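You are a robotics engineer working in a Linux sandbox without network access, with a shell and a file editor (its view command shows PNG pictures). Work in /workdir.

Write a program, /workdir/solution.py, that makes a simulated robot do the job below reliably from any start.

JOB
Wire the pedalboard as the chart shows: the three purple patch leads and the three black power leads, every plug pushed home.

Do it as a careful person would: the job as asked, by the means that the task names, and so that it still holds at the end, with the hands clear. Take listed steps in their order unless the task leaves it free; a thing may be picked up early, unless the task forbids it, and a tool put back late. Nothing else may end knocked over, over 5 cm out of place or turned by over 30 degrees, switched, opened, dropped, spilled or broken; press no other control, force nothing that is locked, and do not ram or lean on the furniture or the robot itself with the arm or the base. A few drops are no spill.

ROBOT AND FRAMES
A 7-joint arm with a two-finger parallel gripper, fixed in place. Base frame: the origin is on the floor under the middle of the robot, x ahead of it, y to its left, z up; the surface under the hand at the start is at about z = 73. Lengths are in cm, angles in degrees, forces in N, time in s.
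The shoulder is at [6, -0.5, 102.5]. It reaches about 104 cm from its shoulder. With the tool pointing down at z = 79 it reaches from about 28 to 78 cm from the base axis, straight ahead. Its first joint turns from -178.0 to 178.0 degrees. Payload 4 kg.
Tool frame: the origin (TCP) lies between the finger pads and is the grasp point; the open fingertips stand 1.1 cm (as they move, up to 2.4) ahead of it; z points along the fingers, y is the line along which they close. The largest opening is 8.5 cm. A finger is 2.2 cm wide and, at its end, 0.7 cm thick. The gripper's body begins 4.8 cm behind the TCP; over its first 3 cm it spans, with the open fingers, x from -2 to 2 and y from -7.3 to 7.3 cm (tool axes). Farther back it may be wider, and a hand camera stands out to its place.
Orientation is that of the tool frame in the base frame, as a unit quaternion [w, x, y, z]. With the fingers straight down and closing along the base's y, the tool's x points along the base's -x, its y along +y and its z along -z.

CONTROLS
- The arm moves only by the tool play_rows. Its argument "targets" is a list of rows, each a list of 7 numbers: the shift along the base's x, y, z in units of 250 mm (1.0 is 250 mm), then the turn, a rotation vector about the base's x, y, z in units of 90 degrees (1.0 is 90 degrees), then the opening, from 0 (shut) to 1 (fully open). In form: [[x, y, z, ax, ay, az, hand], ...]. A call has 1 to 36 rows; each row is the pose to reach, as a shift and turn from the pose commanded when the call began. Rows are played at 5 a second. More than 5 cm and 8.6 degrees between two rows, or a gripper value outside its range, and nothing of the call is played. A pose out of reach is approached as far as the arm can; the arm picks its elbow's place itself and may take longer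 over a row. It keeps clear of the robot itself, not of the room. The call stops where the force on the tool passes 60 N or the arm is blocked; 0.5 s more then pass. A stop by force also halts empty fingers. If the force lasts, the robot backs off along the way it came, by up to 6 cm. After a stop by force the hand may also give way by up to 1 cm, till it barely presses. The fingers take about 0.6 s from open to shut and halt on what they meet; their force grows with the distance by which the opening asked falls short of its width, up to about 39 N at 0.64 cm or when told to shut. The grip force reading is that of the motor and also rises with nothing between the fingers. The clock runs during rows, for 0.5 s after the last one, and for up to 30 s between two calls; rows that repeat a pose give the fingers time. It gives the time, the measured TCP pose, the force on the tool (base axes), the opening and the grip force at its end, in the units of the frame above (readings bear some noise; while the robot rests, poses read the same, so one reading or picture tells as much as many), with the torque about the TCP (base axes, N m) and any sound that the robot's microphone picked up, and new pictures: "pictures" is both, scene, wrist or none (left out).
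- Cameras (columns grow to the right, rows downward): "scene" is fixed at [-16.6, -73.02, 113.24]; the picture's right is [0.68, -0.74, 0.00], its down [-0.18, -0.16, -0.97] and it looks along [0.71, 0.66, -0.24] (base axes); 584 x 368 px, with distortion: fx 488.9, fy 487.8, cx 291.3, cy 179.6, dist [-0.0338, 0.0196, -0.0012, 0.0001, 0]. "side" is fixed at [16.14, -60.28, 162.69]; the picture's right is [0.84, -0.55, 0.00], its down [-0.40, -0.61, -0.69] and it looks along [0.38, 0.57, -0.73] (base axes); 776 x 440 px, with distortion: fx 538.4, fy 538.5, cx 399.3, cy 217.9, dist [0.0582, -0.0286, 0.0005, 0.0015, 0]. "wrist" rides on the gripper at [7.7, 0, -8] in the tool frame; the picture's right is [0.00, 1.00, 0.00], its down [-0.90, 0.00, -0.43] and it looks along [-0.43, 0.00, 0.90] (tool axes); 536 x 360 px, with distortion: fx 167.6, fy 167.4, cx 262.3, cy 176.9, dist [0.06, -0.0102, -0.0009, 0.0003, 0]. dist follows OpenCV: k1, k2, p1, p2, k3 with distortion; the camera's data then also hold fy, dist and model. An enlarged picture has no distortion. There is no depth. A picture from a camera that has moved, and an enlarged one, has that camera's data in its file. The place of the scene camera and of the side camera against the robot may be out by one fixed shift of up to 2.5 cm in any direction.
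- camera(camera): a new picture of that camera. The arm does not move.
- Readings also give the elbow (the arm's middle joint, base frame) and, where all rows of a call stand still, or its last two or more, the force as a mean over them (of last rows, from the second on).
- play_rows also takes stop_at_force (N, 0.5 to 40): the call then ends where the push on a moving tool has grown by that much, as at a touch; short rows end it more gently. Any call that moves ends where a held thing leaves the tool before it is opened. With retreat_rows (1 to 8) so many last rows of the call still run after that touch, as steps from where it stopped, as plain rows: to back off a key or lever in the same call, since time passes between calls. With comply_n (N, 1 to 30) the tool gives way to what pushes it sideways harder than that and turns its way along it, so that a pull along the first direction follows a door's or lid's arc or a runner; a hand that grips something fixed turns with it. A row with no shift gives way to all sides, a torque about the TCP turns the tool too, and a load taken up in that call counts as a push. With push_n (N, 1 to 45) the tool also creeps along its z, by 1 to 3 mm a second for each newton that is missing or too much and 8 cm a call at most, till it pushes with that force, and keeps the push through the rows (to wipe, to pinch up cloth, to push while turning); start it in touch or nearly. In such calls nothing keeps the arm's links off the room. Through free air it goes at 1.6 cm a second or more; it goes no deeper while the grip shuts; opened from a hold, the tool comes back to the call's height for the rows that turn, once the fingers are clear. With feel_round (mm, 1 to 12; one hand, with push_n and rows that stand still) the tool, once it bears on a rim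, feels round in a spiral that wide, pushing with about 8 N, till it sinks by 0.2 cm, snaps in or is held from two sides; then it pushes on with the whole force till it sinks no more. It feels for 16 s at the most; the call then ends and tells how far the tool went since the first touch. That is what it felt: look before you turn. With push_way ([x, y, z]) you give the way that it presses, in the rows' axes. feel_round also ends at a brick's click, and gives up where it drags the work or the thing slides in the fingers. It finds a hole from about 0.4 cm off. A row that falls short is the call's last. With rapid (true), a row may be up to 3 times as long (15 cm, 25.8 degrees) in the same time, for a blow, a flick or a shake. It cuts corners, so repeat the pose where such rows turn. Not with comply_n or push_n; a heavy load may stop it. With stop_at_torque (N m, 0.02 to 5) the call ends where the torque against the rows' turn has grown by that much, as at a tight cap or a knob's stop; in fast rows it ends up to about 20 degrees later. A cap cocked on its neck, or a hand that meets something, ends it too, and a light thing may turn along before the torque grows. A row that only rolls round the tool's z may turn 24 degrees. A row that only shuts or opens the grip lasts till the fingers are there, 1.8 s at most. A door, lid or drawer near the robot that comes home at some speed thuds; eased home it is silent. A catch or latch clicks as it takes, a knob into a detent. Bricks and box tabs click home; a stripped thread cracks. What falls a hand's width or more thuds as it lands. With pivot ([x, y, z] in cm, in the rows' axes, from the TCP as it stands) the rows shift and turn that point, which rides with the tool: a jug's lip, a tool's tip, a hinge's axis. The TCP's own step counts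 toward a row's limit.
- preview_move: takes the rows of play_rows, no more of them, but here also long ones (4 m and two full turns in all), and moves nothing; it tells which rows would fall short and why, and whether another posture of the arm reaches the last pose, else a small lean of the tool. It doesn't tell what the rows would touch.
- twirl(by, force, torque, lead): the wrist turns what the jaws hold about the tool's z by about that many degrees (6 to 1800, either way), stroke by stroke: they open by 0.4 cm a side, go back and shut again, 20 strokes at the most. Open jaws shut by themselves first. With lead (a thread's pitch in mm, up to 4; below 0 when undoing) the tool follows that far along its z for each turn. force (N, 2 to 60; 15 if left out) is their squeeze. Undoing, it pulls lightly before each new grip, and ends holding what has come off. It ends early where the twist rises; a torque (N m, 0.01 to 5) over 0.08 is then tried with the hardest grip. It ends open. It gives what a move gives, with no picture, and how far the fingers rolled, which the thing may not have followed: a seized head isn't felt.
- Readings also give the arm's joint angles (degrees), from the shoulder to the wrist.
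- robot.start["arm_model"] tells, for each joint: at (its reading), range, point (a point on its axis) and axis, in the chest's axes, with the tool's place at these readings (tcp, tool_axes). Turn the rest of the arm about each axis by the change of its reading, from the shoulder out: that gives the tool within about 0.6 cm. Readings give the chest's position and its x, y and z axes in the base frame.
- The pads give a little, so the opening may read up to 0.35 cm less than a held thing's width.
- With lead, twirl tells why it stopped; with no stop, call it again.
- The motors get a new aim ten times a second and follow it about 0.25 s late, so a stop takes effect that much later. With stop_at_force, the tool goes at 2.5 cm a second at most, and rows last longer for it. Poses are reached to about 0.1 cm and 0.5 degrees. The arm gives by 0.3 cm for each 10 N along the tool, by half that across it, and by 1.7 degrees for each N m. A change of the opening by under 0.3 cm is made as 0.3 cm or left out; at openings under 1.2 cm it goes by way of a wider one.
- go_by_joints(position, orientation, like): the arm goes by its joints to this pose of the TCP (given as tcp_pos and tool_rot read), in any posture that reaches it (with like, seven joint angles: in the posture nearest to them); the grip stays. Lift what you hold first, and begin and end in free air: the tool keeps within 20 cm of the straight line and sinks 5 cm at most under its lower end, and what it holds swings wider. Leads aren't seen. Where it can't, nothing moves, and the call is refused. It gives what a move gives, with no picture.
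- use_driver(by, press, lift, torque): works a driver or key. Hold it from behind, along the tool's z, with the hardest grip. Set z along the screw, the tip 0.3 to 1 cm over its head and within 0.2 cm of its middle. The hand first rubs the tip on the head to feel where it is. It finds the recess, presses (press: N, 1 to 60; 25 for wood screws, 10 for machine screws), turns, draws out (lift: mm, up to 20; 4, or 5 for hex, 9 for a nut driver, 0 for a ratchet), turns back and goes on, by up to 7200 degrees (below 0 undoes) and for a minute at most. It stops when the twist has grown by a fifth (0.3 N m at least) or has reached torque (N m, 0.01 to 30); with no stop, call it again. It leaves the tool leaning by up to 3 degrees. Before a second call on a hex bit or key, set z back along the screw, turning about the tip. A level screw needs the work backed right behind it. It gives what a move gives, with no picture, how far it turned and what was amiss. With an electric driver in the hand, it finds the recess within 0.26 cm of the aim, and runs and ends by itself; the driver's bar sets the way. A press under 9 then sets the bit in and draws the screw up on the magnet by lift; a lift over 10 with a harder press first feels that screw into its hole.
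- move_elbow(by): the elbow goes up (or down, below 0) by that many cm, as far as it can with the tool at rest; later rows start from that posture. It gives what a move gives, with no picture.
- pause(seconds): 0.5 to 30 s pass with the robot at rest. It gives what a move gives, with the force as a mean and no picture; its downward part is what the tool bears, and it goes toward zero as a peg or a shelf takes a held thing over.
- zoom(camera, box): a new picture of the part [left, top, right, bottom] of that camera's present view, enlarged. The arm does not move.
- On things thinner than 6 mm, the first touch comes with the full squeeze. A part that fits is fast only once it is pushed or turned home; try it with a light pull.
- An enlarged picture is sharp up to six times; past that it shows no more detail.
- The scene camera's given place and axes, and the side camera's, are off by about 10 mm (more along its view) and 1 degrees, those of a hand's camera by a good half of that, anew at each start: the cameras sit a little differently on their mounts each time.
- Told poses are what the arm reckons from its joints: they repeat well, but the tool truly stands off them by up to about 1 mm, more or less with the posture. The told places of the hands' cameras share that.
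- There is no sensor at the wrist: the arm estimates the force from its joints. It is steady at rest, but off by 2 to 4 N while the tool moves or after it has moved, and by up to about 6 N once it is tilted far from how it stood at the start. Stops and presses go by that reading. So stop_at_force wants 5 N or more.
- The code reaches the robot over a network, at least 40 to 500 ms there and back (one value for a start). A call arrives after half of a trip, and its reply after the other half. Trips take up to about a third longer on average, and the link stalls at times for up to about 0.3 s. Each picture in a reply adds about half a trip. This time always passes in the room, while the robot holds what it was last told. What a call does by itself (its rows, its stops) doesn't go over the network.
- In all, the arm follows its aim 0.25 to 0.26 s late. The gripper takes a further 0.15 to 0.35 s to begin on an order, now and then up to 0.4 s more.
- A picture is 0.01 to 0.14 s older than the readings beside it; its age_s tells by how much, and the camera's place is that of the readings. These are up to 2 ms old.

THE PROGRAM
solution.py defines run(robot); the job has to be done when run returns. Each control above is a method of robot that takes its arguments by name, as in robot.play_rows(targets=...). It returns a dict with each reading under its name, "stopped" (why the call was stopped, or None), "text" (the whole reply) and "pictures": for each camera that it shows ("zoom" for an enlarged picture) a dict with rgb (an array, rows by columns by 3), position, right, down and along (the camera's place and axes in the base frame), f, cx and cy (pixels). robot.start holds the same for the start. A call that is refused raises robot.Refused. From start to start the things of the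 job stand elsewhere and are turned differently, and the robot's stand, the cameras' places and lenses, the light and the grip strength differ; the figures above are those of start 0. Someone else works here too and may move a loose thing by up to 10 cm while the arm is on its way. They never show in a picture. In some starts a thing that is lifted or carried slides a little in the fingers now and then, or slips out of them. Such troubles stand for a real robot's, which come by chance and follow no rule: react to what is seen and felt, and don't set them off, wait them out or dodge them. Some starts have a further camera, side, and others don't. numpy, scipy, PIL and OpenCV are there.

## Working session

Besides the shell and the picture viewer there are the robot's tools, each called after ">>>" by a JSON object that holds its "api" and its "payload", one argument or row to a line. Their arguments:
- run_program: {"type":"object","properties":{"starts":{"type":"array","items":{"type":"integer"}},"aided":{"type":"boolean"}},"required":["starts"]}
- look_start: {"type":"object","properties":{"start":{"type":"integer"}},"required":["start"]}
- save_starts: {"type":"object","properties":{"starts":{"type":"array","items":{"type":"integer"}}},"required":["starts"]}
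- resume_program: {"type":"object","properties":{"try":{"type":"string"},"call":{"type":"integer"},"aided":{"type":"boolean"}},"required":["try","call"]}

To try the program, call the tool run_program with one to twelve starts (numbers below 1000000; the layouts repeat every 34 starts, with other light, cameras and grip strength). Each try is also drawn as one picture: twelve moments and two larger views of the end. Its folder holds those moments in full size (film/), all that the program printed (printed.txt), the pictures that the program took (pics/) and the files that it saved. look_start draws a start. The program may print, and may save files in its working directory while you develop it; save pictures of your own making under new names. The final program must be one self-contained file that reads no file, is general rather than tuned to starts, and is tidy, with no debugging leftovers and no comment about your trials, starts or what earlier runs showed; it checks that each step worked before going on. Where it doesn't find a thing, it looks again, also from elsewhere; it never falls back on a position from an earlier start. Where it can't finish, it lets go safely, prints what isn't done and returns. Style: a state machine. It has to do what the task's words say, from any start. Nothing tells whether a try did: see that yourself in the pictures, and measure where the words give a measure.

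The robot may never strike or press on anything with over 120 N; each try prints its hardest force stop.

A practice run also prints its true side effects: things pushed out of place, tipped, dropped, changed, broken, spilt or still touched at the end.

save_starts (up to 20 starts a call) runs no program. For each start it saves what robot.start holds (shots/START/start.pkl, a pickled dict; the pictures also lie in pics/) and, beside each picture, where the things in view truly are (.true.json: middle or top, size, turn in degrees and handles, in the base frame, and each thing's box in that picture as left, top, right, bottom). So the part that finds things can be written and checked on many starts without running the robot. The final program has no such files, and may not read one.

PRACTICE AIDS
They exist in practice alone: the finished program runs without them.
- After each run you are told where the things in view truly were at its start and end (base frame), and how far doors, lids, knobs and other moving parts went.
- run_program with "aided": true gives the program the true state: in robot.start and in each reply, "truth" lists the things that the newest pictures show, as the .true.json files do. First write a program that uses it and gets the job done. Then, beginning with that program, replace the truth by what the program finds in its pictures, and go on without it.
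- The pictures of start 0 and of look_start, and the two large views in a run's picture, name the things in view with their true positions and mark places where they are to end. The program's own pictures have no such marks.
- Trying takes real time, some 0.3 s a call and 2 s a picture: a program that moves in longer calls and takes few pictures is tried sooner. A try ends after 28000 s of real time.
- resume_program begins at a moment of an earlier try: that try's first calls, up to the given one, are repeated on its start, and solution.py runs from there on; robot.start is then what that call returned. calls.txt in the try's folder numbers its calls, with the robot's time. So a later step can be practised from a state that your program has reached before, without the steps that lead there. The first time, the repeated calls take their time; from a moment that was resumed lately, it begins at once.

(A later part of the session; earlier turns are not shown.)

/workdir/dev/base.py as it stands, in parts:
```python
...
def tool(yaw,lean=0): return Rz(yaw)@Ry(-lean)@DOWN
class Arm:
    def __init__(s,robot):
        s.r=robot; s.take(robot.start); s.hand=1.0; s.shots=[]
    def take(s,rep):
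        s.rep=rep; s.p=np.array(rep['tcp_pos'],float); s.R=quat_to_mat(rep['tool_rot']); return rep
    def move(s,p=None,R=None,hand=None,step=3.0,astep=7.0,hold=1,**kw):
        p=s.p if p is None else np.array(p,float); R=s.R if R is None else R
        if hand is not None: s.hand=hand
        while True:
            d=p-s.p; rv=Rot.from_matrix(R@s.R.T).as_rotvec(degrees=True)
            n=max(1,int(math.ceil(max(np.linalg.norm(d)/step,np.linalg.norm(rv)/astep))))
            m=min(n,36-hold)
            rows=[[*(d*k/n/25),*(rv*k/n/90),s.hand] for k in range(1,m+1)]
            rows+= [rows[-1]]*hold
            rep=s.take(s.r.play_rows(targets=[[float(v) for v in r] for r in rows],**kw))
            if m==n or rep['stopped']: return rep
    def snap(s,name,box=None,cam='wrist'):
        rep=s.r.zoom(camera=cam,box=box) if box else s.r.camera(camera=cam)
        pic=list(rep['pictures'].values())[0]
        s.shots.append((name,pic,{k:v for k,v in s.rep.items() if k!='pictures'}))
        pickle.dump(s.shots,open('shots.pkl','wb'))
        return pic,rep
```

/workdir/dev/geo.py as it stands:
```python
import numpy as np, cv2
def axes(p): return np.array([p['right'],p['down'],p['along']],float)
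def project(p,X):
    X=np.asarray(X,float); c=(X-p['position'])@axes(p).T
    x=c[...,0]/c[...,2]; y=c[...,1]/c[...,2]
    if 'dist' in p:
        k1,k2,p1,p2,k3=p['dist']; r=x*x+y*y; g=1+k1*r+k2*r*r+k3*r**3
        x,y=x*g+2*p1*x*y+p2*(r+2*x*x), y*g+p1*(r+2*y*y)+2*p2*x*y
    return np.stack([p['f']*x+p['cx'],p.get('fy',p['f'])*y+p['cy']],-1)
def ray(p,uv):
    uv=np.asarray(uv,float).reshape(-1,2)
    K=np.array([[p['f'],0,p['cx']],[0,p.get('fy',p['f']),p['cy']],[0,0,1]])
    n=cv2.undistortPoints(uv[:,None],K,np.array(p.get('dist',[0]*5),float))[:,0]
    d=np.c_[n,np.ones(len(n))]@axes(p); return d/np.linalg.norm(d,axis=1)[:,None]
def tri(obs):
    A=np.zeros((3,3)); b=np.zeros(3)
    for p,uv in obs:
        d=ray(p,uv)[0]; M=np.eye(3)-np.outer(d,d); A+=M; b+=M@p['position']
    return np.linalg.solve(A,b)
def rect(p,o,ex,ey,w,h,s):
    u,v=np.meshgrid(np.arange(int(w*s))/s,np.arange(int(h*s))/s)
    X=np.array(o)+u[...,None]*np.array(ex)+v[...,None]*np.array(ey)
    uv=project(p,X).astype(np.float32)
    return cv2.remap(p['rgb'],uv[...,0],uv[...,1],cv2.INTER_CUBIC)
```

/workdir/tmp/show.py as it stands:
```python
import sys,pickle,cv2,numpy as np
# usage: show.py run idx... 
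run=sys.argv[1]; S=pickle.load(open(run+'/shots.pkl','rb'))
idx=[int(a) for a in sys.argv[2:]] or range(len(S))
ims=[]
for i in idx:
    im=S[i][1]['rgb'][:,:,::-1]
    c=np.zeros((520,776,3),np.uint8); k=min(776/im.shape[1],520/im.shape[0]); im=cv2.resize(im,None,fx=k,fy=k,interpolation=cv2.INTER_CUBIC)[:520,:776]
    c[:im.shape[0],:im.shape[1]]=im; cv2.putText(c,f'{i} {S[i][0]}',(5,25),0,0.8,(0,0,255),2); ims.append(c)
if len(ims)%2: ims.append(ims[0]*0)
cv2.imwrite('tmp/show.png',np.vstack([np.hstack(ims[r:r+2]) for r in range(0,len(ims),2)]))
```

View /workdir/tmp/r.png

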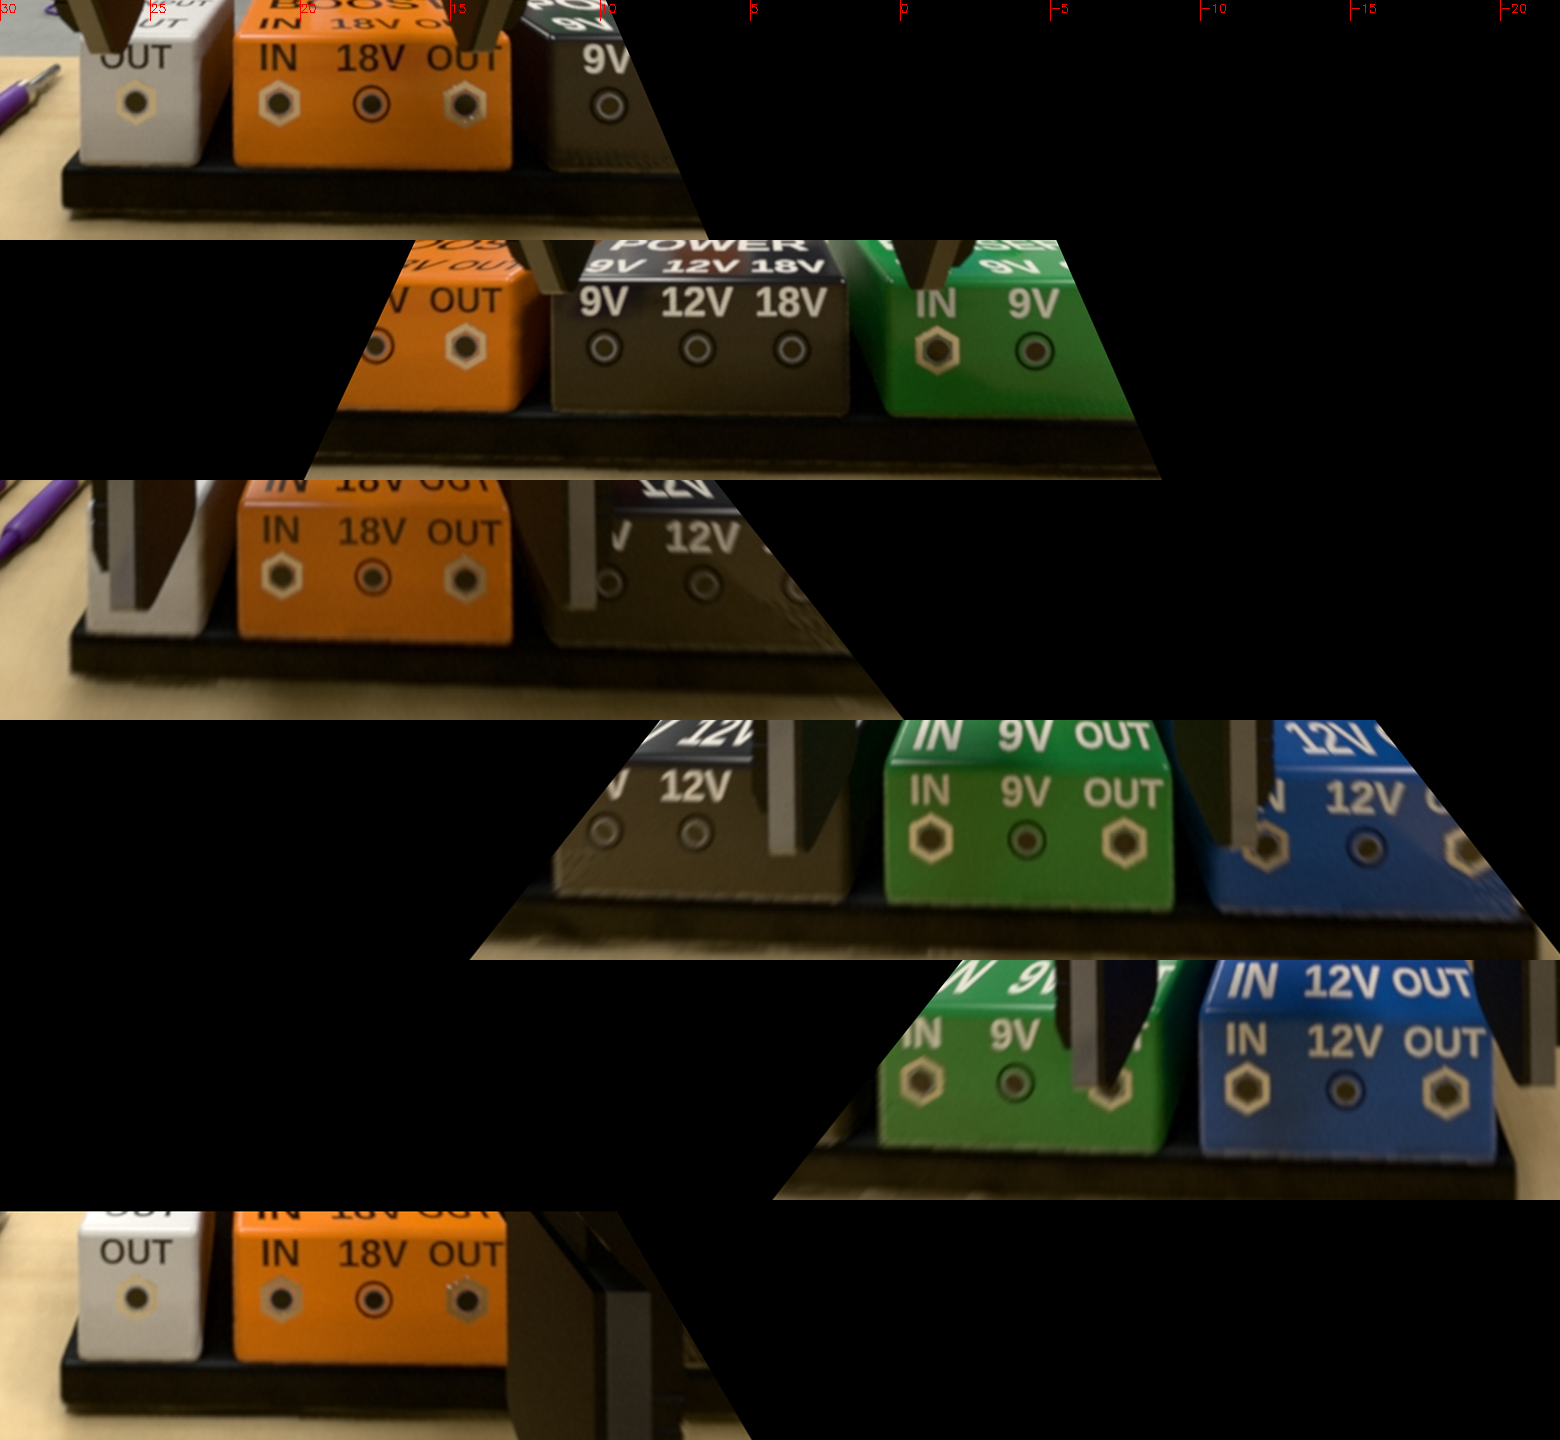

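```bash
cd /workdir; cat > dev/sock.py <<'E'
import sys; sys.path.insert(0,'/workdir/dev')
from geo import *; from base import *
from scipy.optimize import least_squares
def roundness(img,s,rad=0.6):
    img=np.sqrt(img.astype(np.float32)+4)
    n=int(rad*s)+1; yy,xx=np.mgrid[-n:n+1,-n:n+1]; r=np.hypot(xx,yy)/s
    step=0.05; ks=[np.clip(1-np.abs(r-c)/step,0,1)*(r<=rad) for c in np.arange(0,rad+1e-6,step)]
    disc=sum(ks); N=disc.sum()
    f=lambda a,k: cv2.filter2D(a,-1,k.astype(np.float32))
    m=f(img,disc/N); tot=(f(img*img,disc/N)-m*m).sum(2)
    bet=sum((f(img,k/k.sum())-m)**2*k.sum()/N for k in ks).sum(2)
    return bet/(tot+0.15)
def peaks(sc,thr,s):
    mx=cv2.dilate(sc,np.ones((s+1,s+1)))
    out=[]
    for y,x in zip(*np.nonzero((sc>=mx)&(sc>thr))):
        if 0<y<sc.shape[0]-1 and 0<x<sc.shape[1]-1:
            dx=.5*(sc[y,x-1]-sc[y,x+1])/(sc[y,x-1]+sc[y,x+1]-2*sc[y,x]-1e-9); dy=.5*(sc[y-1,x]-sc[y+1,x])/(sc[y-1,x]+sc[y+1,x]-2*sc[y,x]-1e-9)
            out.append((x+dx,y+dy,sc[y,x]))
    return out
def corrected(p,c):
    q=dict(p); A=axes(p); q['position']=p['position']+c[:3]@A
    B=Rot.from_rotvec(c[3:6],degrees=True).as_matrix().T@A
    q['right'],q['down'],q['along']=B; return q
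if __name__=='__main__':
    np.set_printoptions(precision=3,suppress=True,linewidth=150)
    S=pickle.load(open('runs/004_start0/shots.pkl','rb')); T=pickle.load(open('runs/005_start0/shots.pkl','rb'))
    Y=np.array([25.5,20.7,17.6,14.5,9.8,6.7,3.6,-1,-4.2,-7.4,-11.9,-15.1,-18.4])
    obs=[]
    P=[S[i][1] for i in (4,5,6,7,9,10,12)]+[T[i][1] for i in (7,8,9,10,11,13,22)]
    for k,p in enumerate(P):
        im=rect(p,[47,30,80],[0,-1,0],[0,0,-1],52,3,30)
        for x,y,sc in peaks(roundness(im,30),.5,30):
            X=np.array([47,30-x/30,80-y/30]); j=np.argmin(abs(Y-X[1]))
            if abs(Y[j]-X[1])<.8 and abs(X[2]-78.4)<.9: obs.append((k,j,project(p,X))); print(k,j,X[1:],round(sc,2),end=' | ')
    print()
    def res(v):
        c=v[:6]; X=v[6:45].reshape(13,3)
        return np.r_[np.concatenate([(project(corrected(P[k],c),X[j])-uv)/P[k]['f']*np.linalg.norm(X[j]-P[k]['position'])/.05 for k,j,uv in obs]),c/.5]
    r=least_squares(res,np.r_[np.zeros(6),np.c_[np.full(13,47),Y,np.full(13,78.5)].ravel()],loss='soft_l1')
    print(r.x[:6]); print(r.x[6:].reshape(13,3)); print(np.std(r.fun)*.05, np.sqrt(np.diag(np.linalg.inv(r.jac.T@r.jac)))[:9])
    print(np.diff(r.x[7::3]))
E
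python3 dev/sock.py
```

```text
0 0 [25.48  78.588] 0.96 | 0 1 [20.694 78.55 ] 0.96 | 0 2 [17.62  78.531] 0.88 | 0 3 [14.511 78.5  ] 0.93 | 0 4 [ 9.689 78.482] 0.77 | 0 5 [ 6.46  78.454] 0.75 | 0 6 [ 3.192 78.431] 0.75 | 1 0 [25.49  78.598] 0.96 | 1 1 [20.704 78.558] 0.96 | 1 2 [17.627 78.544] 0.87 | 1 3 [14.518 78.494] 0.9 | 1 4 [ 9.694 78.482] 0.86 | 2 0 [25.044 78.53 ] 0.94 | 2 1 [20.432 78.495] 0.95 | 2 2 [17.471 78.474] 0.81 | 2 3 [14.471 78.444] 0.96 | 2 4 [ 9.839 78.418] 0.8 | 2 5 [ 6.73  78.387] 0.84 | 2 6 [ 3.592 78.353] 0.84 | 2 7 [-1.266 78.315] 0.95 | 2 8 [-4.53  78.293] 0.82 | 2 9 [-7.826 78.244] 0.94 | 2 10 [-12.61   78.216] 0.93 | 3 3 [14.499 78.454] 0.96 | 3 4 [ 9.867 78.419] 0.88 | 3 5 [ 6.764 78.396] 0.89 | 3 6 [ 3.616 78.367] 0.87 | 3 7 [-1.227 78.302] 0.91 | 3 8 [-4.494 78.304] 0.85 | 4 3 [14.398 78.425] 0.91 | 4 4 [ 9.845 78.4  ] 0.88 | 4 5 [ 6.773 78.372] 0.89 | 4 6 [ 3.657 78.346] 0.88 | 4 7 [-1.161 78.293] 0.94 | 4 8 [-4.376 78.286] 0.81 | 4 9 [-7.651 78.239] 0.93 | 5 1 [20.666 78.935] 0.94 | 5 2 [17.651 78.848] 0.86 | 5 3 [14.593 78.763] 0.94 | 5 4 [ 9.897 78.617] 0.76 | 5 5 [ 6.709 78.507] 0.6 | 5 9 [-8.152 78.059] 0.6 | 6 6 [ 3.453 78.486] 0.59 | 6 7 [-1.19  78.421] 0.95 | 6 8 [-4.285 78.342] 0.85 | 6 9 [-7.448 78.288] 0.93 | 6 10 [-11.969  78.173] 0.92 | 6 11 [-15.211  78.11 ] 0.87 | 7 1 [20.618 78.813] 0.95 | 7 2 [17.583 78.761] 0.84 | 7 3 [14.489 78.676] 0.94 | 7 5 [ 6.529 78.519] 0.78 | 8 1 [20.415 78.629] 0.94 | 8 2 [17.446 78.583] 0.79 | 8 4 [ 9.799 78.418] 0.85 | 8 5 [ 6.675 78.352] 0.85 | 8 6 [ 3.508 78.292] 0.84 | 8 7 [-1.386 78.181] 0.92 | 8 8 [-4.682 78.137] 0.77 | 9 4 [ 9.867 78.302] 0.8 | 9 5 [ 6.833 78.23 ] 0.82 | 9 7 [-1.023 78.068] 0.95 | 9 8 [-4.221 77.992] 0.82 | 9 9 [-7.478 77.923] 0.94 | 9 10 [-12.208  77.805] 0.91 | 9 11 [-15.572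  77.741] 0.83 | 10 7 [-0.707 77.964] 0.94 | 10 8 [-3.823 77.903] 0.79 | 10 10 [-11.569  77.73 ] 0.94 | 10 11 [-14.852  77.641] 0.86 | 10 12 [-18.195  77.563] 0.93 | 11 7 [-1.041 78.27 ] 0.94 | 11 8 [-4.178 78.194] 0.85 | 13 0 [25.458 78.741] 0.96 | 13 1 [20.63  78.696] 0.96 | 13 2 [17.544 78.676] 0.9 | 13 3 [14.431 78.638] 0.94 | 
[-0.301  0.098  0.094 -0.028  0.674  0.136]
[[ 47.33   25.453  78.548]
 [ 47.288  20.587  78.522]
 [ 47.219  17.481  78.528]
 [ 47.145  14.388  78.522]
 [ 47.043   9.691  78.52 ]
 [ 46.974   6.586  78.524]
 [ 46.932   3.483  78.497]
 [ 46.811  -1.214  78.495]
 [ 46.732  -4.312  78.518]
 [ 46.658  -7.411  78.532]
 [ 46.555 -11.802  78.528]
 [ 46.423 -14.87   78.604]
 [ 46.546 -18.069  78.295]]
0.02734942376230271 [0.031 0.038 0.027 0.09  0.072 0.041 0.044 0.041 0.044]
[-4.866 -3.106 -3.092 -4.698 -3.105 -3.103 -4.697 -3.098 -3.099 -4.391 -3.068 -3.199]
```

```bash
cd /workdir; python3 - <<'E'
import sys; sys.path.insert(0,'dev')
from sock import *
c=np.array([-0.301,0.098,0.094,-0.028,0.674,0.136])
S=pickle.load(open('runs/004_start0/shots.pkl','rb')); T=pickle.load(open('runs/005_start0/shots.pkl','rb'))
ims=[]
def grid(im,x0,y0,s,step=1):
    im=im[:,:,::-1].copy()
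    for k in range(0,int(im.shape[1]/s)+1,step): cv2.line(im,(k*s,0),(k*s,12),(0,0,255)); cv2.putText(im,str(y0-k),(k*s+2,22),0,.4,(0,0,255),1)
    for k in range(0,int(im.shape[0]/s)+1,step): cv2.line(im,(0,k*s),(12,k*s),(0,0,255)); cv2.putText(im,str(x0-k),(14,k*s+4),0,.4,(0,0,255),1)
    return im
for p,y0 in [(S[11][1],18),(T[8][1],18),(S[13][1],1),(T[9][1],1)]:
    ims.append(grid(rect(corrected(p,c),[37,y0,74.8],[0,-1,0],[-1,0,0],10,7,70),37,y0,70))
a=np.vstack([np.hstack(ims[:2]),np.hstack(ims[2:])])
b=grid(rect(corrected(T[19][1],c),[90,60,73.0],[0,-1,0],[-1,0,0],116.67,75,12)[:,:1400],90,60,12,5)
cv2.imwrite('tmp/r.png',np.vstack([a,b]))
E
```

```text
(no output)
```

View /workdir/tmp/r.png

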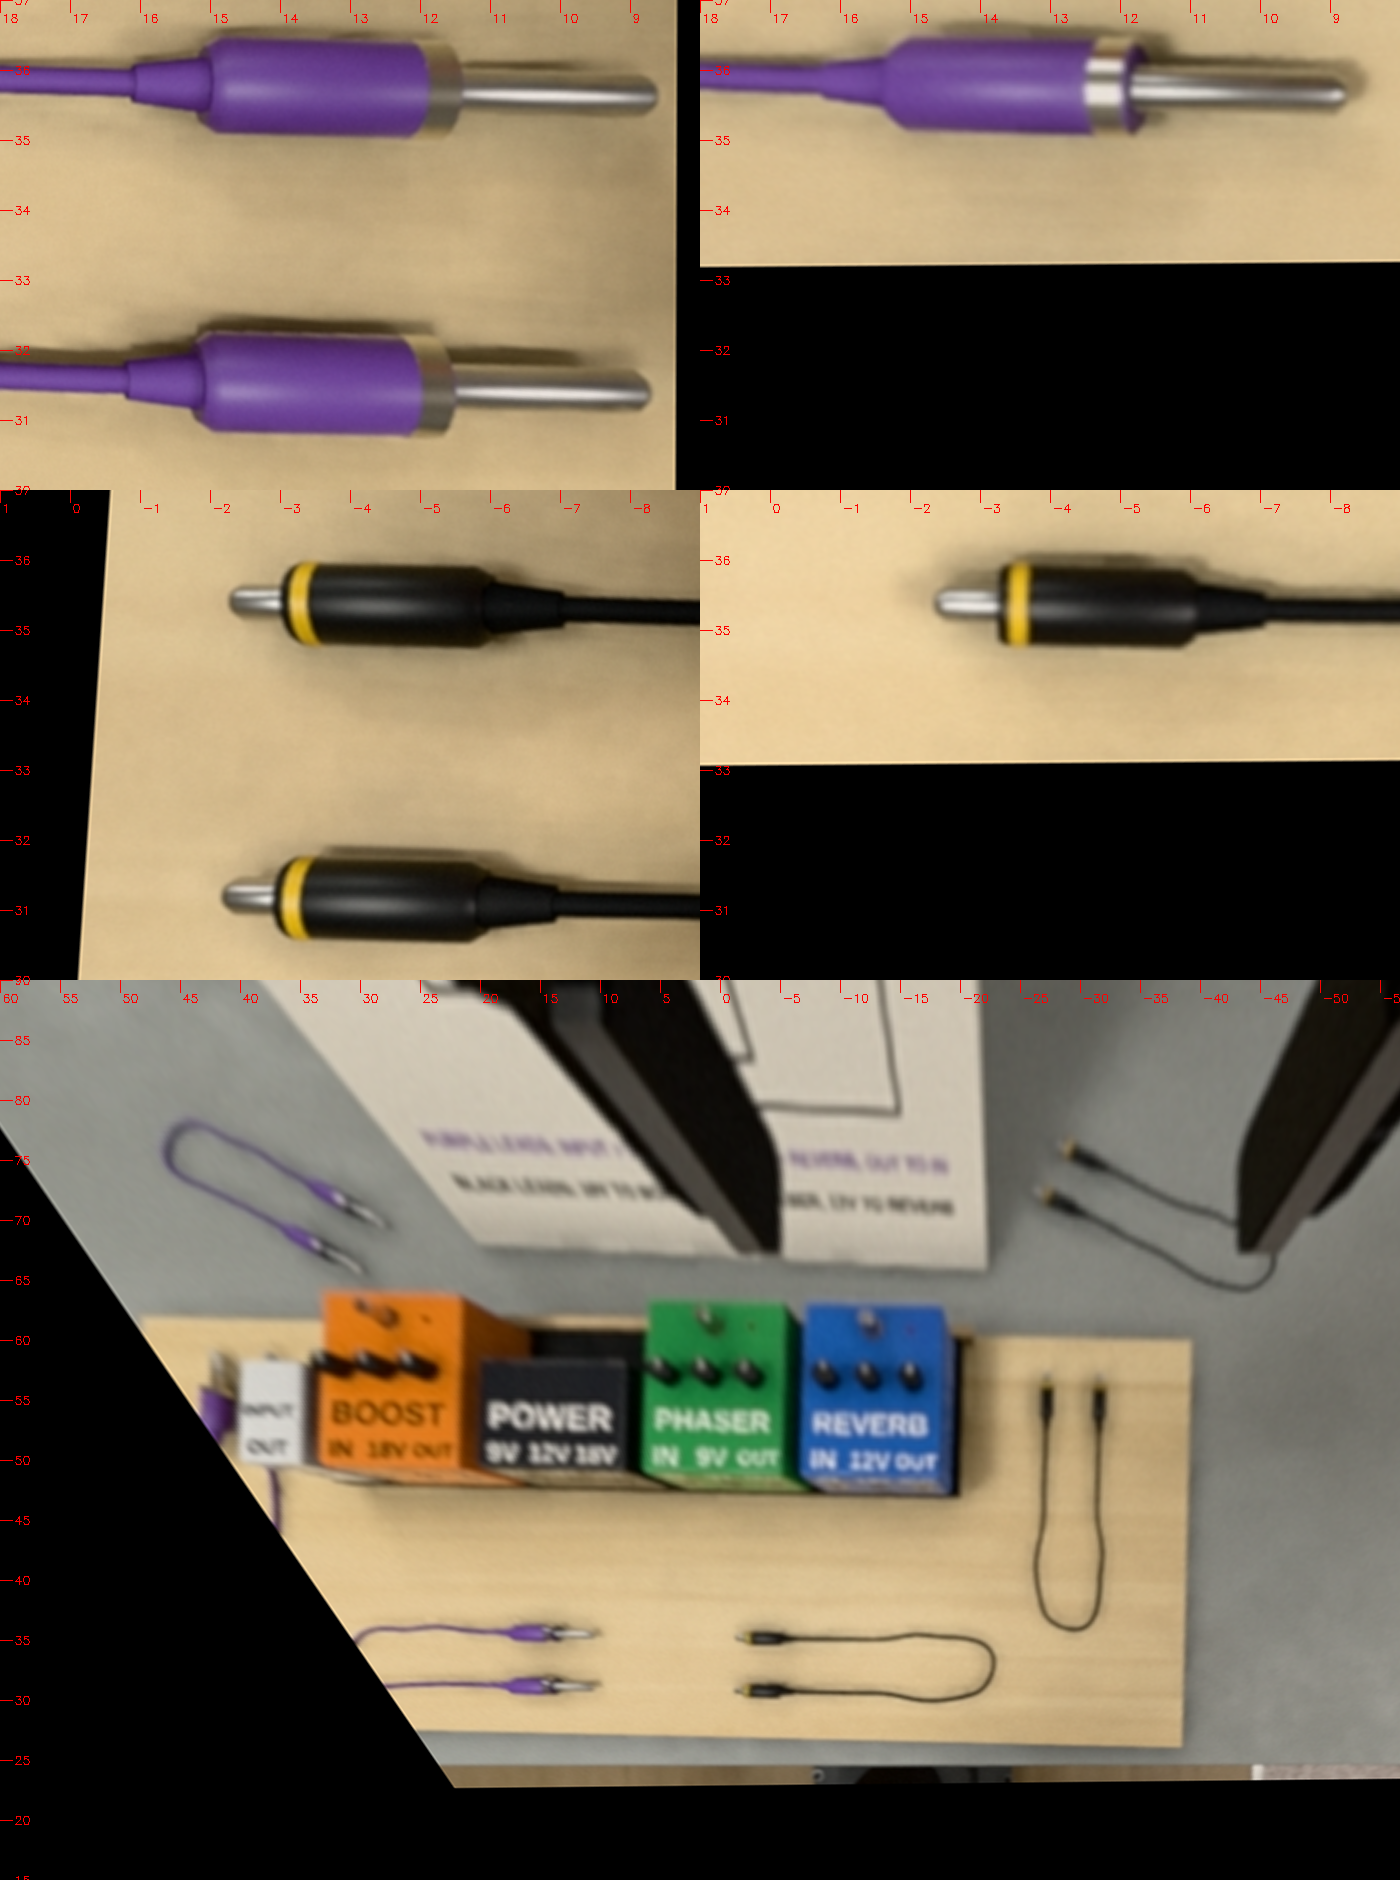

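```bash
cd /workdir; cat >> dev/base.py <<'E'
def mq(R):
    q=Rot.from_matrix(R).as_quat(); return [float(q[3]),float(q[0]),float(q[1]),float(q[2])]
def hd(y): return np.array([math.cos(math.radians(y)),math.sin(math.radians(y)),0])
def log(a,n):
    r=a.rep; std=('time_s','tcp_pos','tool_rot','force:','wrist_t','grip_w','grasp_f','joint','elbow','chest')
    print(n,r['time_s'],r['tcp_pos'],'F',r['force'],'w',r['grip_width'],r['grasp_force'],r['stopped'],[l for l in r['text'].split('\n') if not l.startswith(std)],[k for k in r if k not in ('stopped','text','time_s','tcp_pos','tool_rot','force','wrist_torque','grip_width','grasp_force','joint angles','elbow','chest position','chest axes','pictures')])
def sidezoom(a,X,w=130):
    p=a.r.start['pictures']['side']; c=np.array([p['right'],p['down'],p['along']])@(np.array(X)-p['position']); u=c[0]/c[2]*p['f']+p['cx']; v=c[1]/c[2]*p['f']+p['cy']
    a.snap('side',[int(u-w/2),int(v-w*.29),int(u+w/2),int(v+w*.29)],'side')
E
cat dev/base.py > solution.py; cat >> solution.py <<'E'
def run(robot):
    a=Arm(robot)
    a.take(robot.go_by_joints(position=[40,13,95],orientation=mq(tool(-40)),like=[30,15,20,90,165,-55,-40]))
    def do(tip,yaw,s,sock,depth,dz=0,dy=0):
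        g=np.array(tip)-hd(yaw)*s
        a.move([g[0],g[1],82],tool(yaw),hand=.35); log(a,'over')
        a.move([g[0],g[1],76.6],step=1.5); log(a,'down')
        a.move(hand=0,hold=4); log(a,'shut')
        a.snap('held',[214,140,314,230])
        a.move([g[0],g[1],84],step=1.5); log(a,'up')
        a.snap('held',[214,140,314,230])
        n=hd(-1.1); t=np.array(sock)-n*(s+1.0)+[0,dy,1.8+dz]
        a.move(t+[-1,0,3],tool(-1.1)); a.move(t,step=1); a.move(t); log(a,'pre')
        a.snap('pre',[214,140,314,230]); sidezoom(a,sock,300)
        for k in range(int((depth+1.5)/.5)):
            a.move(t+n*.5*(k+1),step=.25,hold=2,stop_at_force=25); log(a,'in%d'%k)
            if a.rep['stopped']: break
        a.snap('in',[214,140,314,230])
        a.move(hand=.25,hold=4); log(a,'open')
        a.move(a.p+[0,0,6],step=1.5); log(a,'up')
        sidezoom(a,sock,300)
    do([35.66,8.8,74.8],-91,4.9,[46.81,-1.21,78.52],3)
    do([35.36,-2.3,74.8],89,2.7,[47.04,9.69,78.52],1)
E
```

```text
(no output)
```

>>> {"api": "run_program", "payload": {
  "starts": [0]
}}

```text
start 0: the program ran to its end; ended at 85 s after 45 calls; force stops 0; side effects: none; picture: runs/006_start0/film.png
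truly, at the start (base frame, cm): purple patch lead middle [74.1, 40.4, 73.3]; purple jack plug middle [70.8, 29.9, 73.6], turned 151.0 degrees; purple jack plug middle [67.1, 31.9, 73.6], turned 151.0 degrees; purple patch lead middle [44.2, 37.0, 74.5]; purple jack plug middle [55.1, 38.9, 74.8], turned -91.0 degrees; purple jack plug middle [55.0, 34.7, 74.8], turned -91.0 degrees; purple patch lead middle [33.8, 22.8, 74.5]; purple jack plug middle [35.7, 12.0, 74.8], turned 179.0 degrees; purple jack plug middle [31.5, 12.0, 74.8], turned 179.0 degrees; black power lead middle [33.0, -15.3, 74.5]; black power plug middle [31.1, -4.1, 74.8], turned -1.0 degrees; black power plug middle [35.3, -4.2, 74.8], turned -1.0 degrees; black power lead middle [68.6, -38.9, 73.3]; black power plug middle [71.4, -27.8, 73.6], turned -25.0 degrees; black power plug middle [75.2, -29.6, 73.6], turned -25.0 degrees; black power lead middle [43.5, -29.0, 74.5]
truly, at the end (base frame, cm): purple patch lead middle [74.1, 40.4, 73.3]; purple jack plug middle [70.8, 29.9, 73.6], turned 151.0 degrees; purple jack plug middle [67.1, 31.9, 73.6], turned 151.0 degrees; purple patch lead middle [44.2, 37.0, 74.5]; purple jack plug middle [55.1, 38.9, 74.8], turned -91.0 degrees; purple jack plug middle [55.0, 34.7, 74.8], turned -91.0 degrees; purple patch lead middle [32.2, 1.0, 76.1]; purple jack plug middle [46.7, -1.2, 78.5], turned -92.0 degrees; purple jack plug middle [26.3, -10.2, 73.6], turned 178.0 degrees; black power lead middle [39.4, -0.4, 77.0]; black power plug middle [28.9, 1.7, 74.8], turned 38.0 degrees; black power plug middle [46.2, 9.7, 78.5], turned -91.0 degrees; black power lead middle [68.6, -38.9, 73.3]; black power plug middle [71.4, -27.8, 73.6], turned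 -25.0 degrees; black power plug middle [75.2, -29.6, 73.6], turned -25.0 degrees; black power lead middle [43.5, -29.0, 74.5]
 0.6, 6.0] w 1.29 38.6 None ['mean force: [-16.89, 0.57, 6.14]'] ['mean force', "joints allow a turn about the tool's z of"]
in7 46.6 [44.89, -1.17, 80.32] F [-16.1, -0.9, 5.4] w 1.29 38.1 None ['mean force: [-16.21, -0.95, 5.33]', 'heard: snap'] ['mean force', "joints allow a turn about the tool's z of", 'heard']
in8 48.4 [44.93, -1.17, 80.3] F [-24.8, -1.1, 8.1] w 1.29 38.5 None ['mean force: [-24.9, -1.17, 8.25]'] ['mean force', "joints allow a turn about the tool's z of"]
open 51.4 [44.93, -1.17, 80.29] F [-0.5, 0.2, -0.3] w 2.18 0.1 None ['mean force: [-0.78, 0.21, -0.22]'] ['mean force', "joints allow a turn about the tool's z of"]
up 53.1 [46.39, -1.23, 86.31] F [1.3, -1.4, -0.5] w 2.18 0.1 None [] ["joints allow a turn about the tool's z of"]
over 57.1 [35.29, -4.94, 82.04] F [0.0, 0.3, -0.5] w 2.96 0.1 None [] ["joints allow a turn about the tool's z of"]
down 58.9 [35.33, -5.0, 76.57] F [0.1, 1.7, 2.7] w 2.96 0.0 None [] ["joints allow a turn about the tool's z of"]
shut 61.1 [35.36, -5.01, 76.62] F [1.6, 0.9, 2.3] w 1.09 39.0 None ['mean force: [1.29, 1.02, 2.27]'] ['mean force', "joints allow a turn about the tool's z of"]
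up 63.4 [35.22, -5.02, 83.92] F [0.0, -0.1, -0.6] w 1.09 38.9 None [] ["joints allow a turn about the tool's z of"]
pre 70.3 [43.34, 9.74, 80.35] F [0.7, -0.3, 0.0] w 1.12 39.1 None [] ["joints allow a turn about the tool's z of"]
in0 72.9 [43.82, 9.74, 80.34] F [-0.6, 0.0, 0.1] w 1.12 39.2 None ['mean force: [-0.58, 0.16, -0.05]'] ['mean force', "joints allow a turn about the tool's z of"]
in1 74.6 [44.35, 9.77, 80.25] F [0.1, -0.6, 0.3] w 1.12 38.8 None ['mean force: [0.15, -0.63, 0.3]'] ['mean force', "joints allow a turn about the tool's z of"]
in2 76.2 [44.65, 9.7, 80.38] F [-6.3, -1.2, 2.2] w 1.09 38.9 None ['mean force: [-6.27, -1.42, 2.13]'] ['mean force', "joints allow a turn about the tool's z of"]
in3 78.0 [44.9, 9.7, 80.38] F [-12.0, -2.9, 5.0] w 1.09 38.8 None ['mean force: [-12.06, -2.89, 5.17]'] ['mean force', "joints allow a turn about the tool's z of"]
in4 80.0 [45.37, 9.71, 80.34] F [-19.9, -3.5, 11.3] w 1.12 38.8 None ['mean force: [-20.0, -3.69, 11.18]', 'heard: snap'] ['mean force', "joints allow a turn about the tool's z of", 'heard']
open 83.0 [45.36, 9.7, 80.35] F [0.2, -1.0, 0.9] w 2.18 0.1 None ['mean force: [-0.02, -0.9, 0.76]'] ['mean force', "joints allow a turn about the tool's z of"]
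up 84.7 [46.47, 9.76, 86.25] F [1.0, 0.6, -0.1] w 2.18 0.1 None [] ["joints allow a turn about the tool's z of"]
```

```bash
cd /workdir; sed 's/\[.mean force.*tool.s z of.*//; s/\["joints allow.*//' runs/006_start0/printed.txt | head -16 | cut -c1-200; python3 tmp/show.py runs/006_start0 1 2 4 5 7 8 10 11
```

```text
over 18.2 [35.77, 13.67, 82.07] F [2.4, -0.4, 1.1] w 3.03 0.0 None [] 
down 20.0 [35.72, 13.67, 76.56] F [0.8, 0.2, 0.4] w 3.03 0.0 None [] 
shut 22.3 [35.72, 13.69, 76.63] F [0.6, -1.6, 2.5] w 1.29 38.6 None 
up 24.7 [35.78, 13.71, 83.98] F [-0.2, -0.7, -1.8] w 1.29 39.1 None [] 
pre 31.7 [40.97, -1.14, 80.25] F [0.6, -1.0, 1.0] w 1.29 38.6 None [] 
in0 34.2 [41.43, -1.09, 80.36] F [0.7, 1.5, -0.3] w 1.29 38.9 None 
in1 35.8 [41.82, -1.1, 80.35] F [0.6, -0.1, -0.6] w 1.29 38.5 None 
in2 37.5 [42.45, -1.12, 80.29] F [0.5, -0.7, -1.0] w 1.29 38.5 None 
in3 39.1 [42.86, -1.15, 80.3] F [-1.8, 1.6, 0.0] w 1.29 38.8 None 
in4 40.9 [43.34, -1.17, 80.31] F [-1.9, -0.6, 0.7] w 1.29 39.0 None 
in5 42.7 [43.67, -1.16, 80.32] F [-6.4, 2.5, 1.6] w 1.29 39.1 None 
in6 44.5 [43.83, -1.15, 80.38] F [-16.9, 0.6, 6.0] w 1.29 38.6 None 
in7 46.6 [44.89, -1.17, 80.32] F [-16.1, -0.9, 5.4] w 1.29 38.1 None 
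in8 48.4 [44.93, -1.17, 80.3] F [-24.8, -1.1, 8.1] w 1.29 38.5 None 
open 51.4 [44.93, -1.17, 80.29] F [-0.5, 0.2, -0.3] w 2.18 0.1 None 
up 53.1 [46.39, -1.23, 86.31] F [1.3, -1.4, -0.5] w 2.18 0.1 None [] 
```

View /workdir/tmp/show.png

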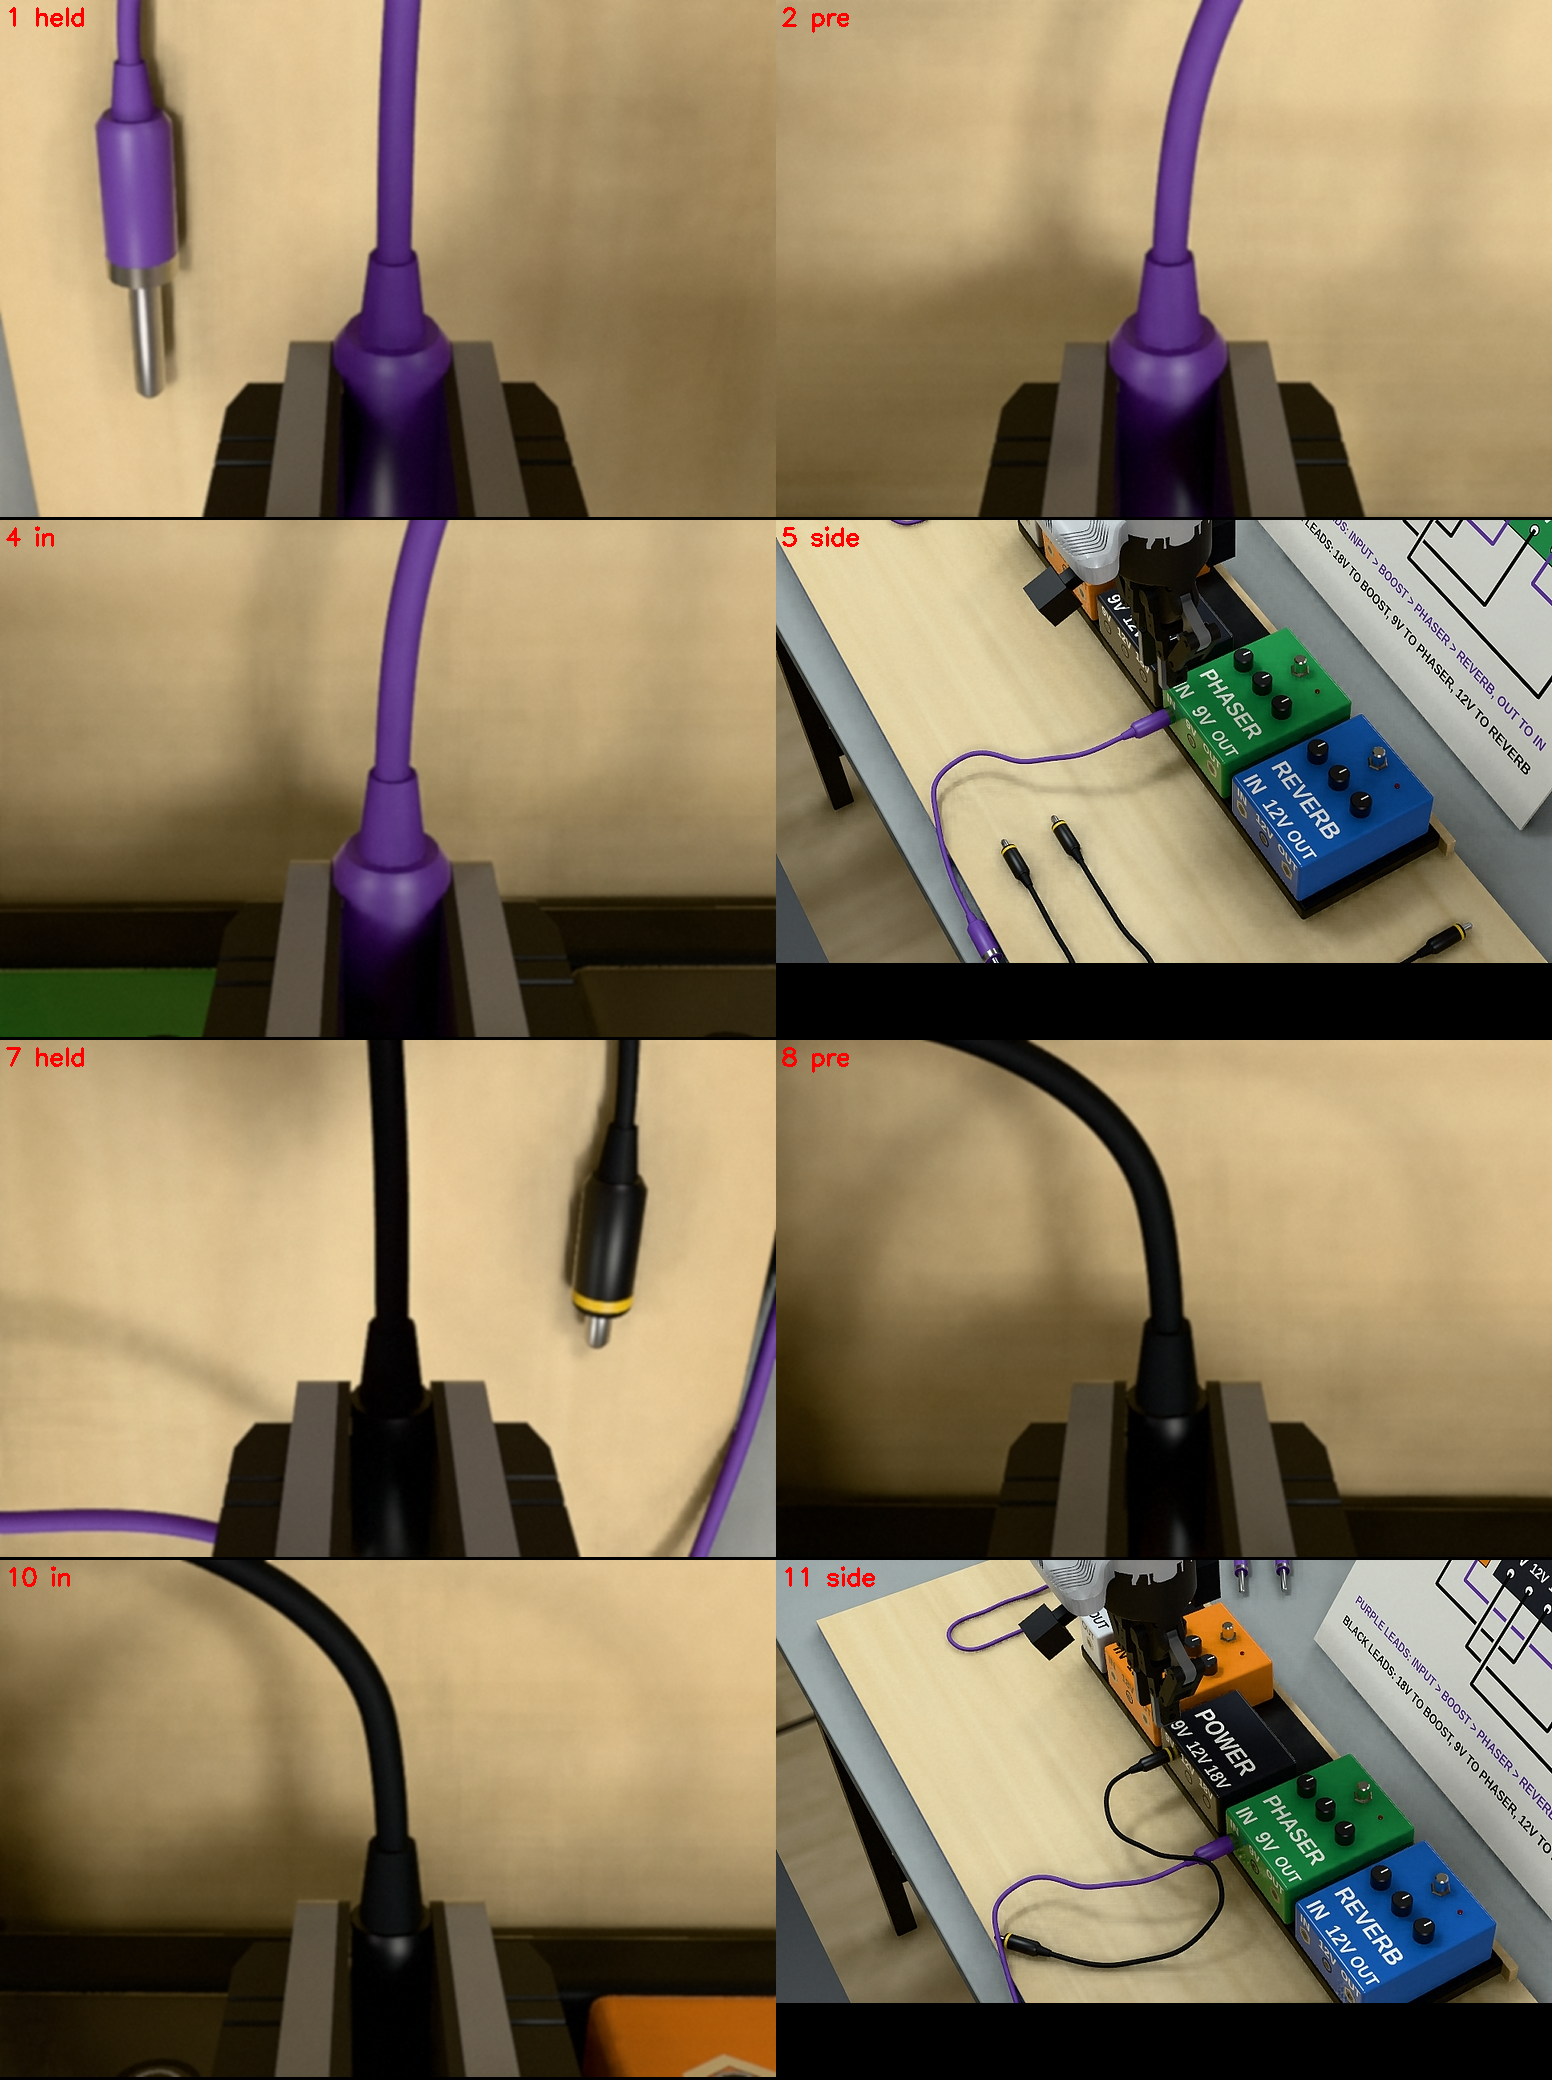

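```bash
cd /workdir; python3 - <<'E'
s=open('dev/base.py').read()
s=s.replace("""s.r=robot; s.take(robot.start); s.hand=1.0; s.shots=[]""","""s.r=robot; s.take(robot.start); s.hand=1.0; s.shots=[]; s.sync()
    def sync(s): s.cp=s.p.copy(); s.cR=s.R.copy()""")
s=s.replace("p=s.p if p is None else np.array(p,float); R=s.R if R is None else R","p=s.cp if p is None else np.array(p,float); R=s.cR if R is None else R")
s=s.replace("d=p-s.p; rv=Rot.from_matrix(R@s.R.T)","d=p-s.cp; rv=Rot.from_matrix(R@s.cR.T)")
s=s.replace("""            if m==n or""","""            s.cp=s.cp+d*m/n; s.cR=Rot.from_rotvec(rv*m/n,degrees=True).as_matrix()@s.cR
            if rep['stopped'] or 'out of reach' in rep['text']: s.sync(); return rep
            if m==n or""")
s=s.replace(""",[k for k in r if k not in ('stopped','text','time_s','tcp_pos','tool_rot','force','wrist_torque','grip_width','grasp_force','joint angles','elbow','chest position','chest axes','pictures')])""",")")
open('dev/base.py','w').write(s)
E
cat dev/base.py > solution.py; cat >> solution.py <<'E'
def run(robot):
    a=Arm(robot)
    a.take(robot.go_by_joints(position=[50,33,95],orientation=mq(tool(0)),like=[40,15,20,90,165,-55,-30])); a.sync()
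    def pick(g,yaw):
        a.move([g[0],g[1],86],tool(yaw),hand=.35); log(a,'over')
        a.move([g[0],g[1],76.6],step=1.5); log(a,'down')
        a.move(hand=0,hold=4); log(a,'shut')
    pick([55.0-1.7,34.7],-1)
    a.move([50,37,88],step=1.5); sidezoom(a,[45,37,82],260)
    a.move([50,37,112],step=1.5,hold=10); sidezoom(a,[45,37,95],400)
    a.move([48,37,103],step=1.5,hold=3); sidezoom(a,[45,37,90],400)
    a.move([58,37,80],step=1.5,hold=3); sidezoom(a,[45,37,80],260)
    a.move([58,37,76.7],step=1.5,hold=3)
    a.move(hand=.35,hold=4); a.move([52,37,100],hand=1); a.snap('top')
    a.move([50,-27,100],tool(0))
    pick([53.8,-27],-1)
    a.move([50,-27,88],step=1.5); sidezoom(a,[45,-27,82],360)
    a.move([50,-27,112],step=1.5,hold=10); sidezoom(a,[45,-27,95],600)
    a.move([58,-27,80],step=1.5,hold=3); sidezoom(a,[45,-27,80],360)
    a.move([58,-27,76.7],step=1.5,hold=3)
    a.move(hand=.35,hold=4); a.move([52,-27,100],hand=1); a.snap('top')
E
```

```text
(no output)
```

>>> {"api": "run_program", "payload": {
  "starts": [0]
}}

```text
start 0: the program crashed; ended at 28 s after 8 calls; force stops 0; side effects: pedal patch1 b is still touched; picture: runs/007_start0/film.png
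truly, at the start (base frame, cm): purple patch lead middle [74.1, 40.4, 73.3]; purple jack plug middle [70.8, 29.9, 73.6], turned 151.0 degrees; purple jack plug middle [67.1, 31.9, 73.6], turned 151.0 degrees; purple patch lead middle [44.2, 37.0, 74.5]; purple jack plug middle [55.1, 38.9, 74.8], turned -91.0 degrees; purple jack plug middle [55.0, 34.7, 74.8], turned -91.0 degrees; purple patch lead middle [33.8, 22.8, 74.5]; purple jack plug middle [35.7, 12.0, 74.8], turned 179.0 degrees; purple jack plug middle [31.5, 12.0, 74.8], turned 179.0 degrees; black power lead middle [33.0, -15.3, 74.5]; black power plug middle [31.1, -4.1, 74.8], turned -1.0 degrees; black power plug middle [35.3, -4.2, 74.8], turned -1.0 degrees; black power lead middle [68.6, -38.9, 73.3]; black power plug middle [71.4, -27.8, 73.6], turned -25.0 degrees; black power plug middle [75.2, -29.6, 73.6], turned -25.0 degrees; black power lead middle [43.5, -29.0, 74.5]
truly, at the end (base frame, cm): purple patch lead middle [74.1, 40.4, 73.3]; purple jack plug middle [70.8, 29.9, 73.6], turned 151.0 degrees; purple jack plug middle [67.1, 31.9, 73.6], turned 151.0 degrees; purple patch lead middle [43.9, 36.4, 98.1]; purple jack plug middle [43.7, 37.3, 80.3], turned 101.0 degrees; purple jack plug middle [51.6, 36.9, 110.2], turned -91.0 degrees; purple patch lead middle [33.8, 22.8, 74.5]; purple jack plug middle [35.7, 12.0, 74.8], turned 179.0 degrees; purple jack plug middle [31.5, 12.0, 74.8], turned 179.0 degrees; black power lead middle [33.0, -15.3, 74.5]; black power plug middle [31.1, -4.1, 74.8], turned -1.0 degrees; black power plug middle [35.3, -4.2, 74.8], turned -1.0 degrees; black power lead middle [68.6, -38.9, 73.3]; black power plug middle [71.4, -27.8, 73.6], turned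 -25.0 degrees; black power plug middle [75.2, -29.6, 73.6], turned -25.0 degrees; black power lead middle [43.5, -29.0, 74.5]
over 14.1 [53.33, 34.64, 86.05] F [0.6, 0.9, 0.6] w 3.03 0.0 None []
down 16.5 [53.34, 34.59, 76.55] F [1.3, -1.0, -0.1] w 3.03 0.0 None []
shut 18.8 [53.33, 34.65, 76.63] F [1.8, -0.9, 0.0] w 1.29 38.6 None ['mean force: [1.59, -0.94, 0.07]']
Traceback (most recent call last):
  File "solution.py", line 55, in run
    a.move([50,37,112],step=1.5,hold=10); sidezoom(a,[45,37,95],400)
                                          ~~~~~~~~^^^^^^^^^^^^^^^^^^
  File "solution.py", line 45, in sidezoom
    a.snap('side',[int(u-w/2),int(v-w*.29),int(u+w/2),int(v+w*.29)],'side')
    ~~~~~~^^^^^^^^^^^^^^^^^^^^^^^^^^^^^^^^^^^^^^^^^^^^^^^^^^^^^^^^^^^^^^^^^
  File "solution.py", line 32, in snap
    rep=s.r.zoom(camera=cam,box=box) if box else s.r.camera(camera=cam)
        ~~~~~~~~^^^^^^^^^^^^^^^^^^^^
Refused: -11 is not a number from 0 to 440
```

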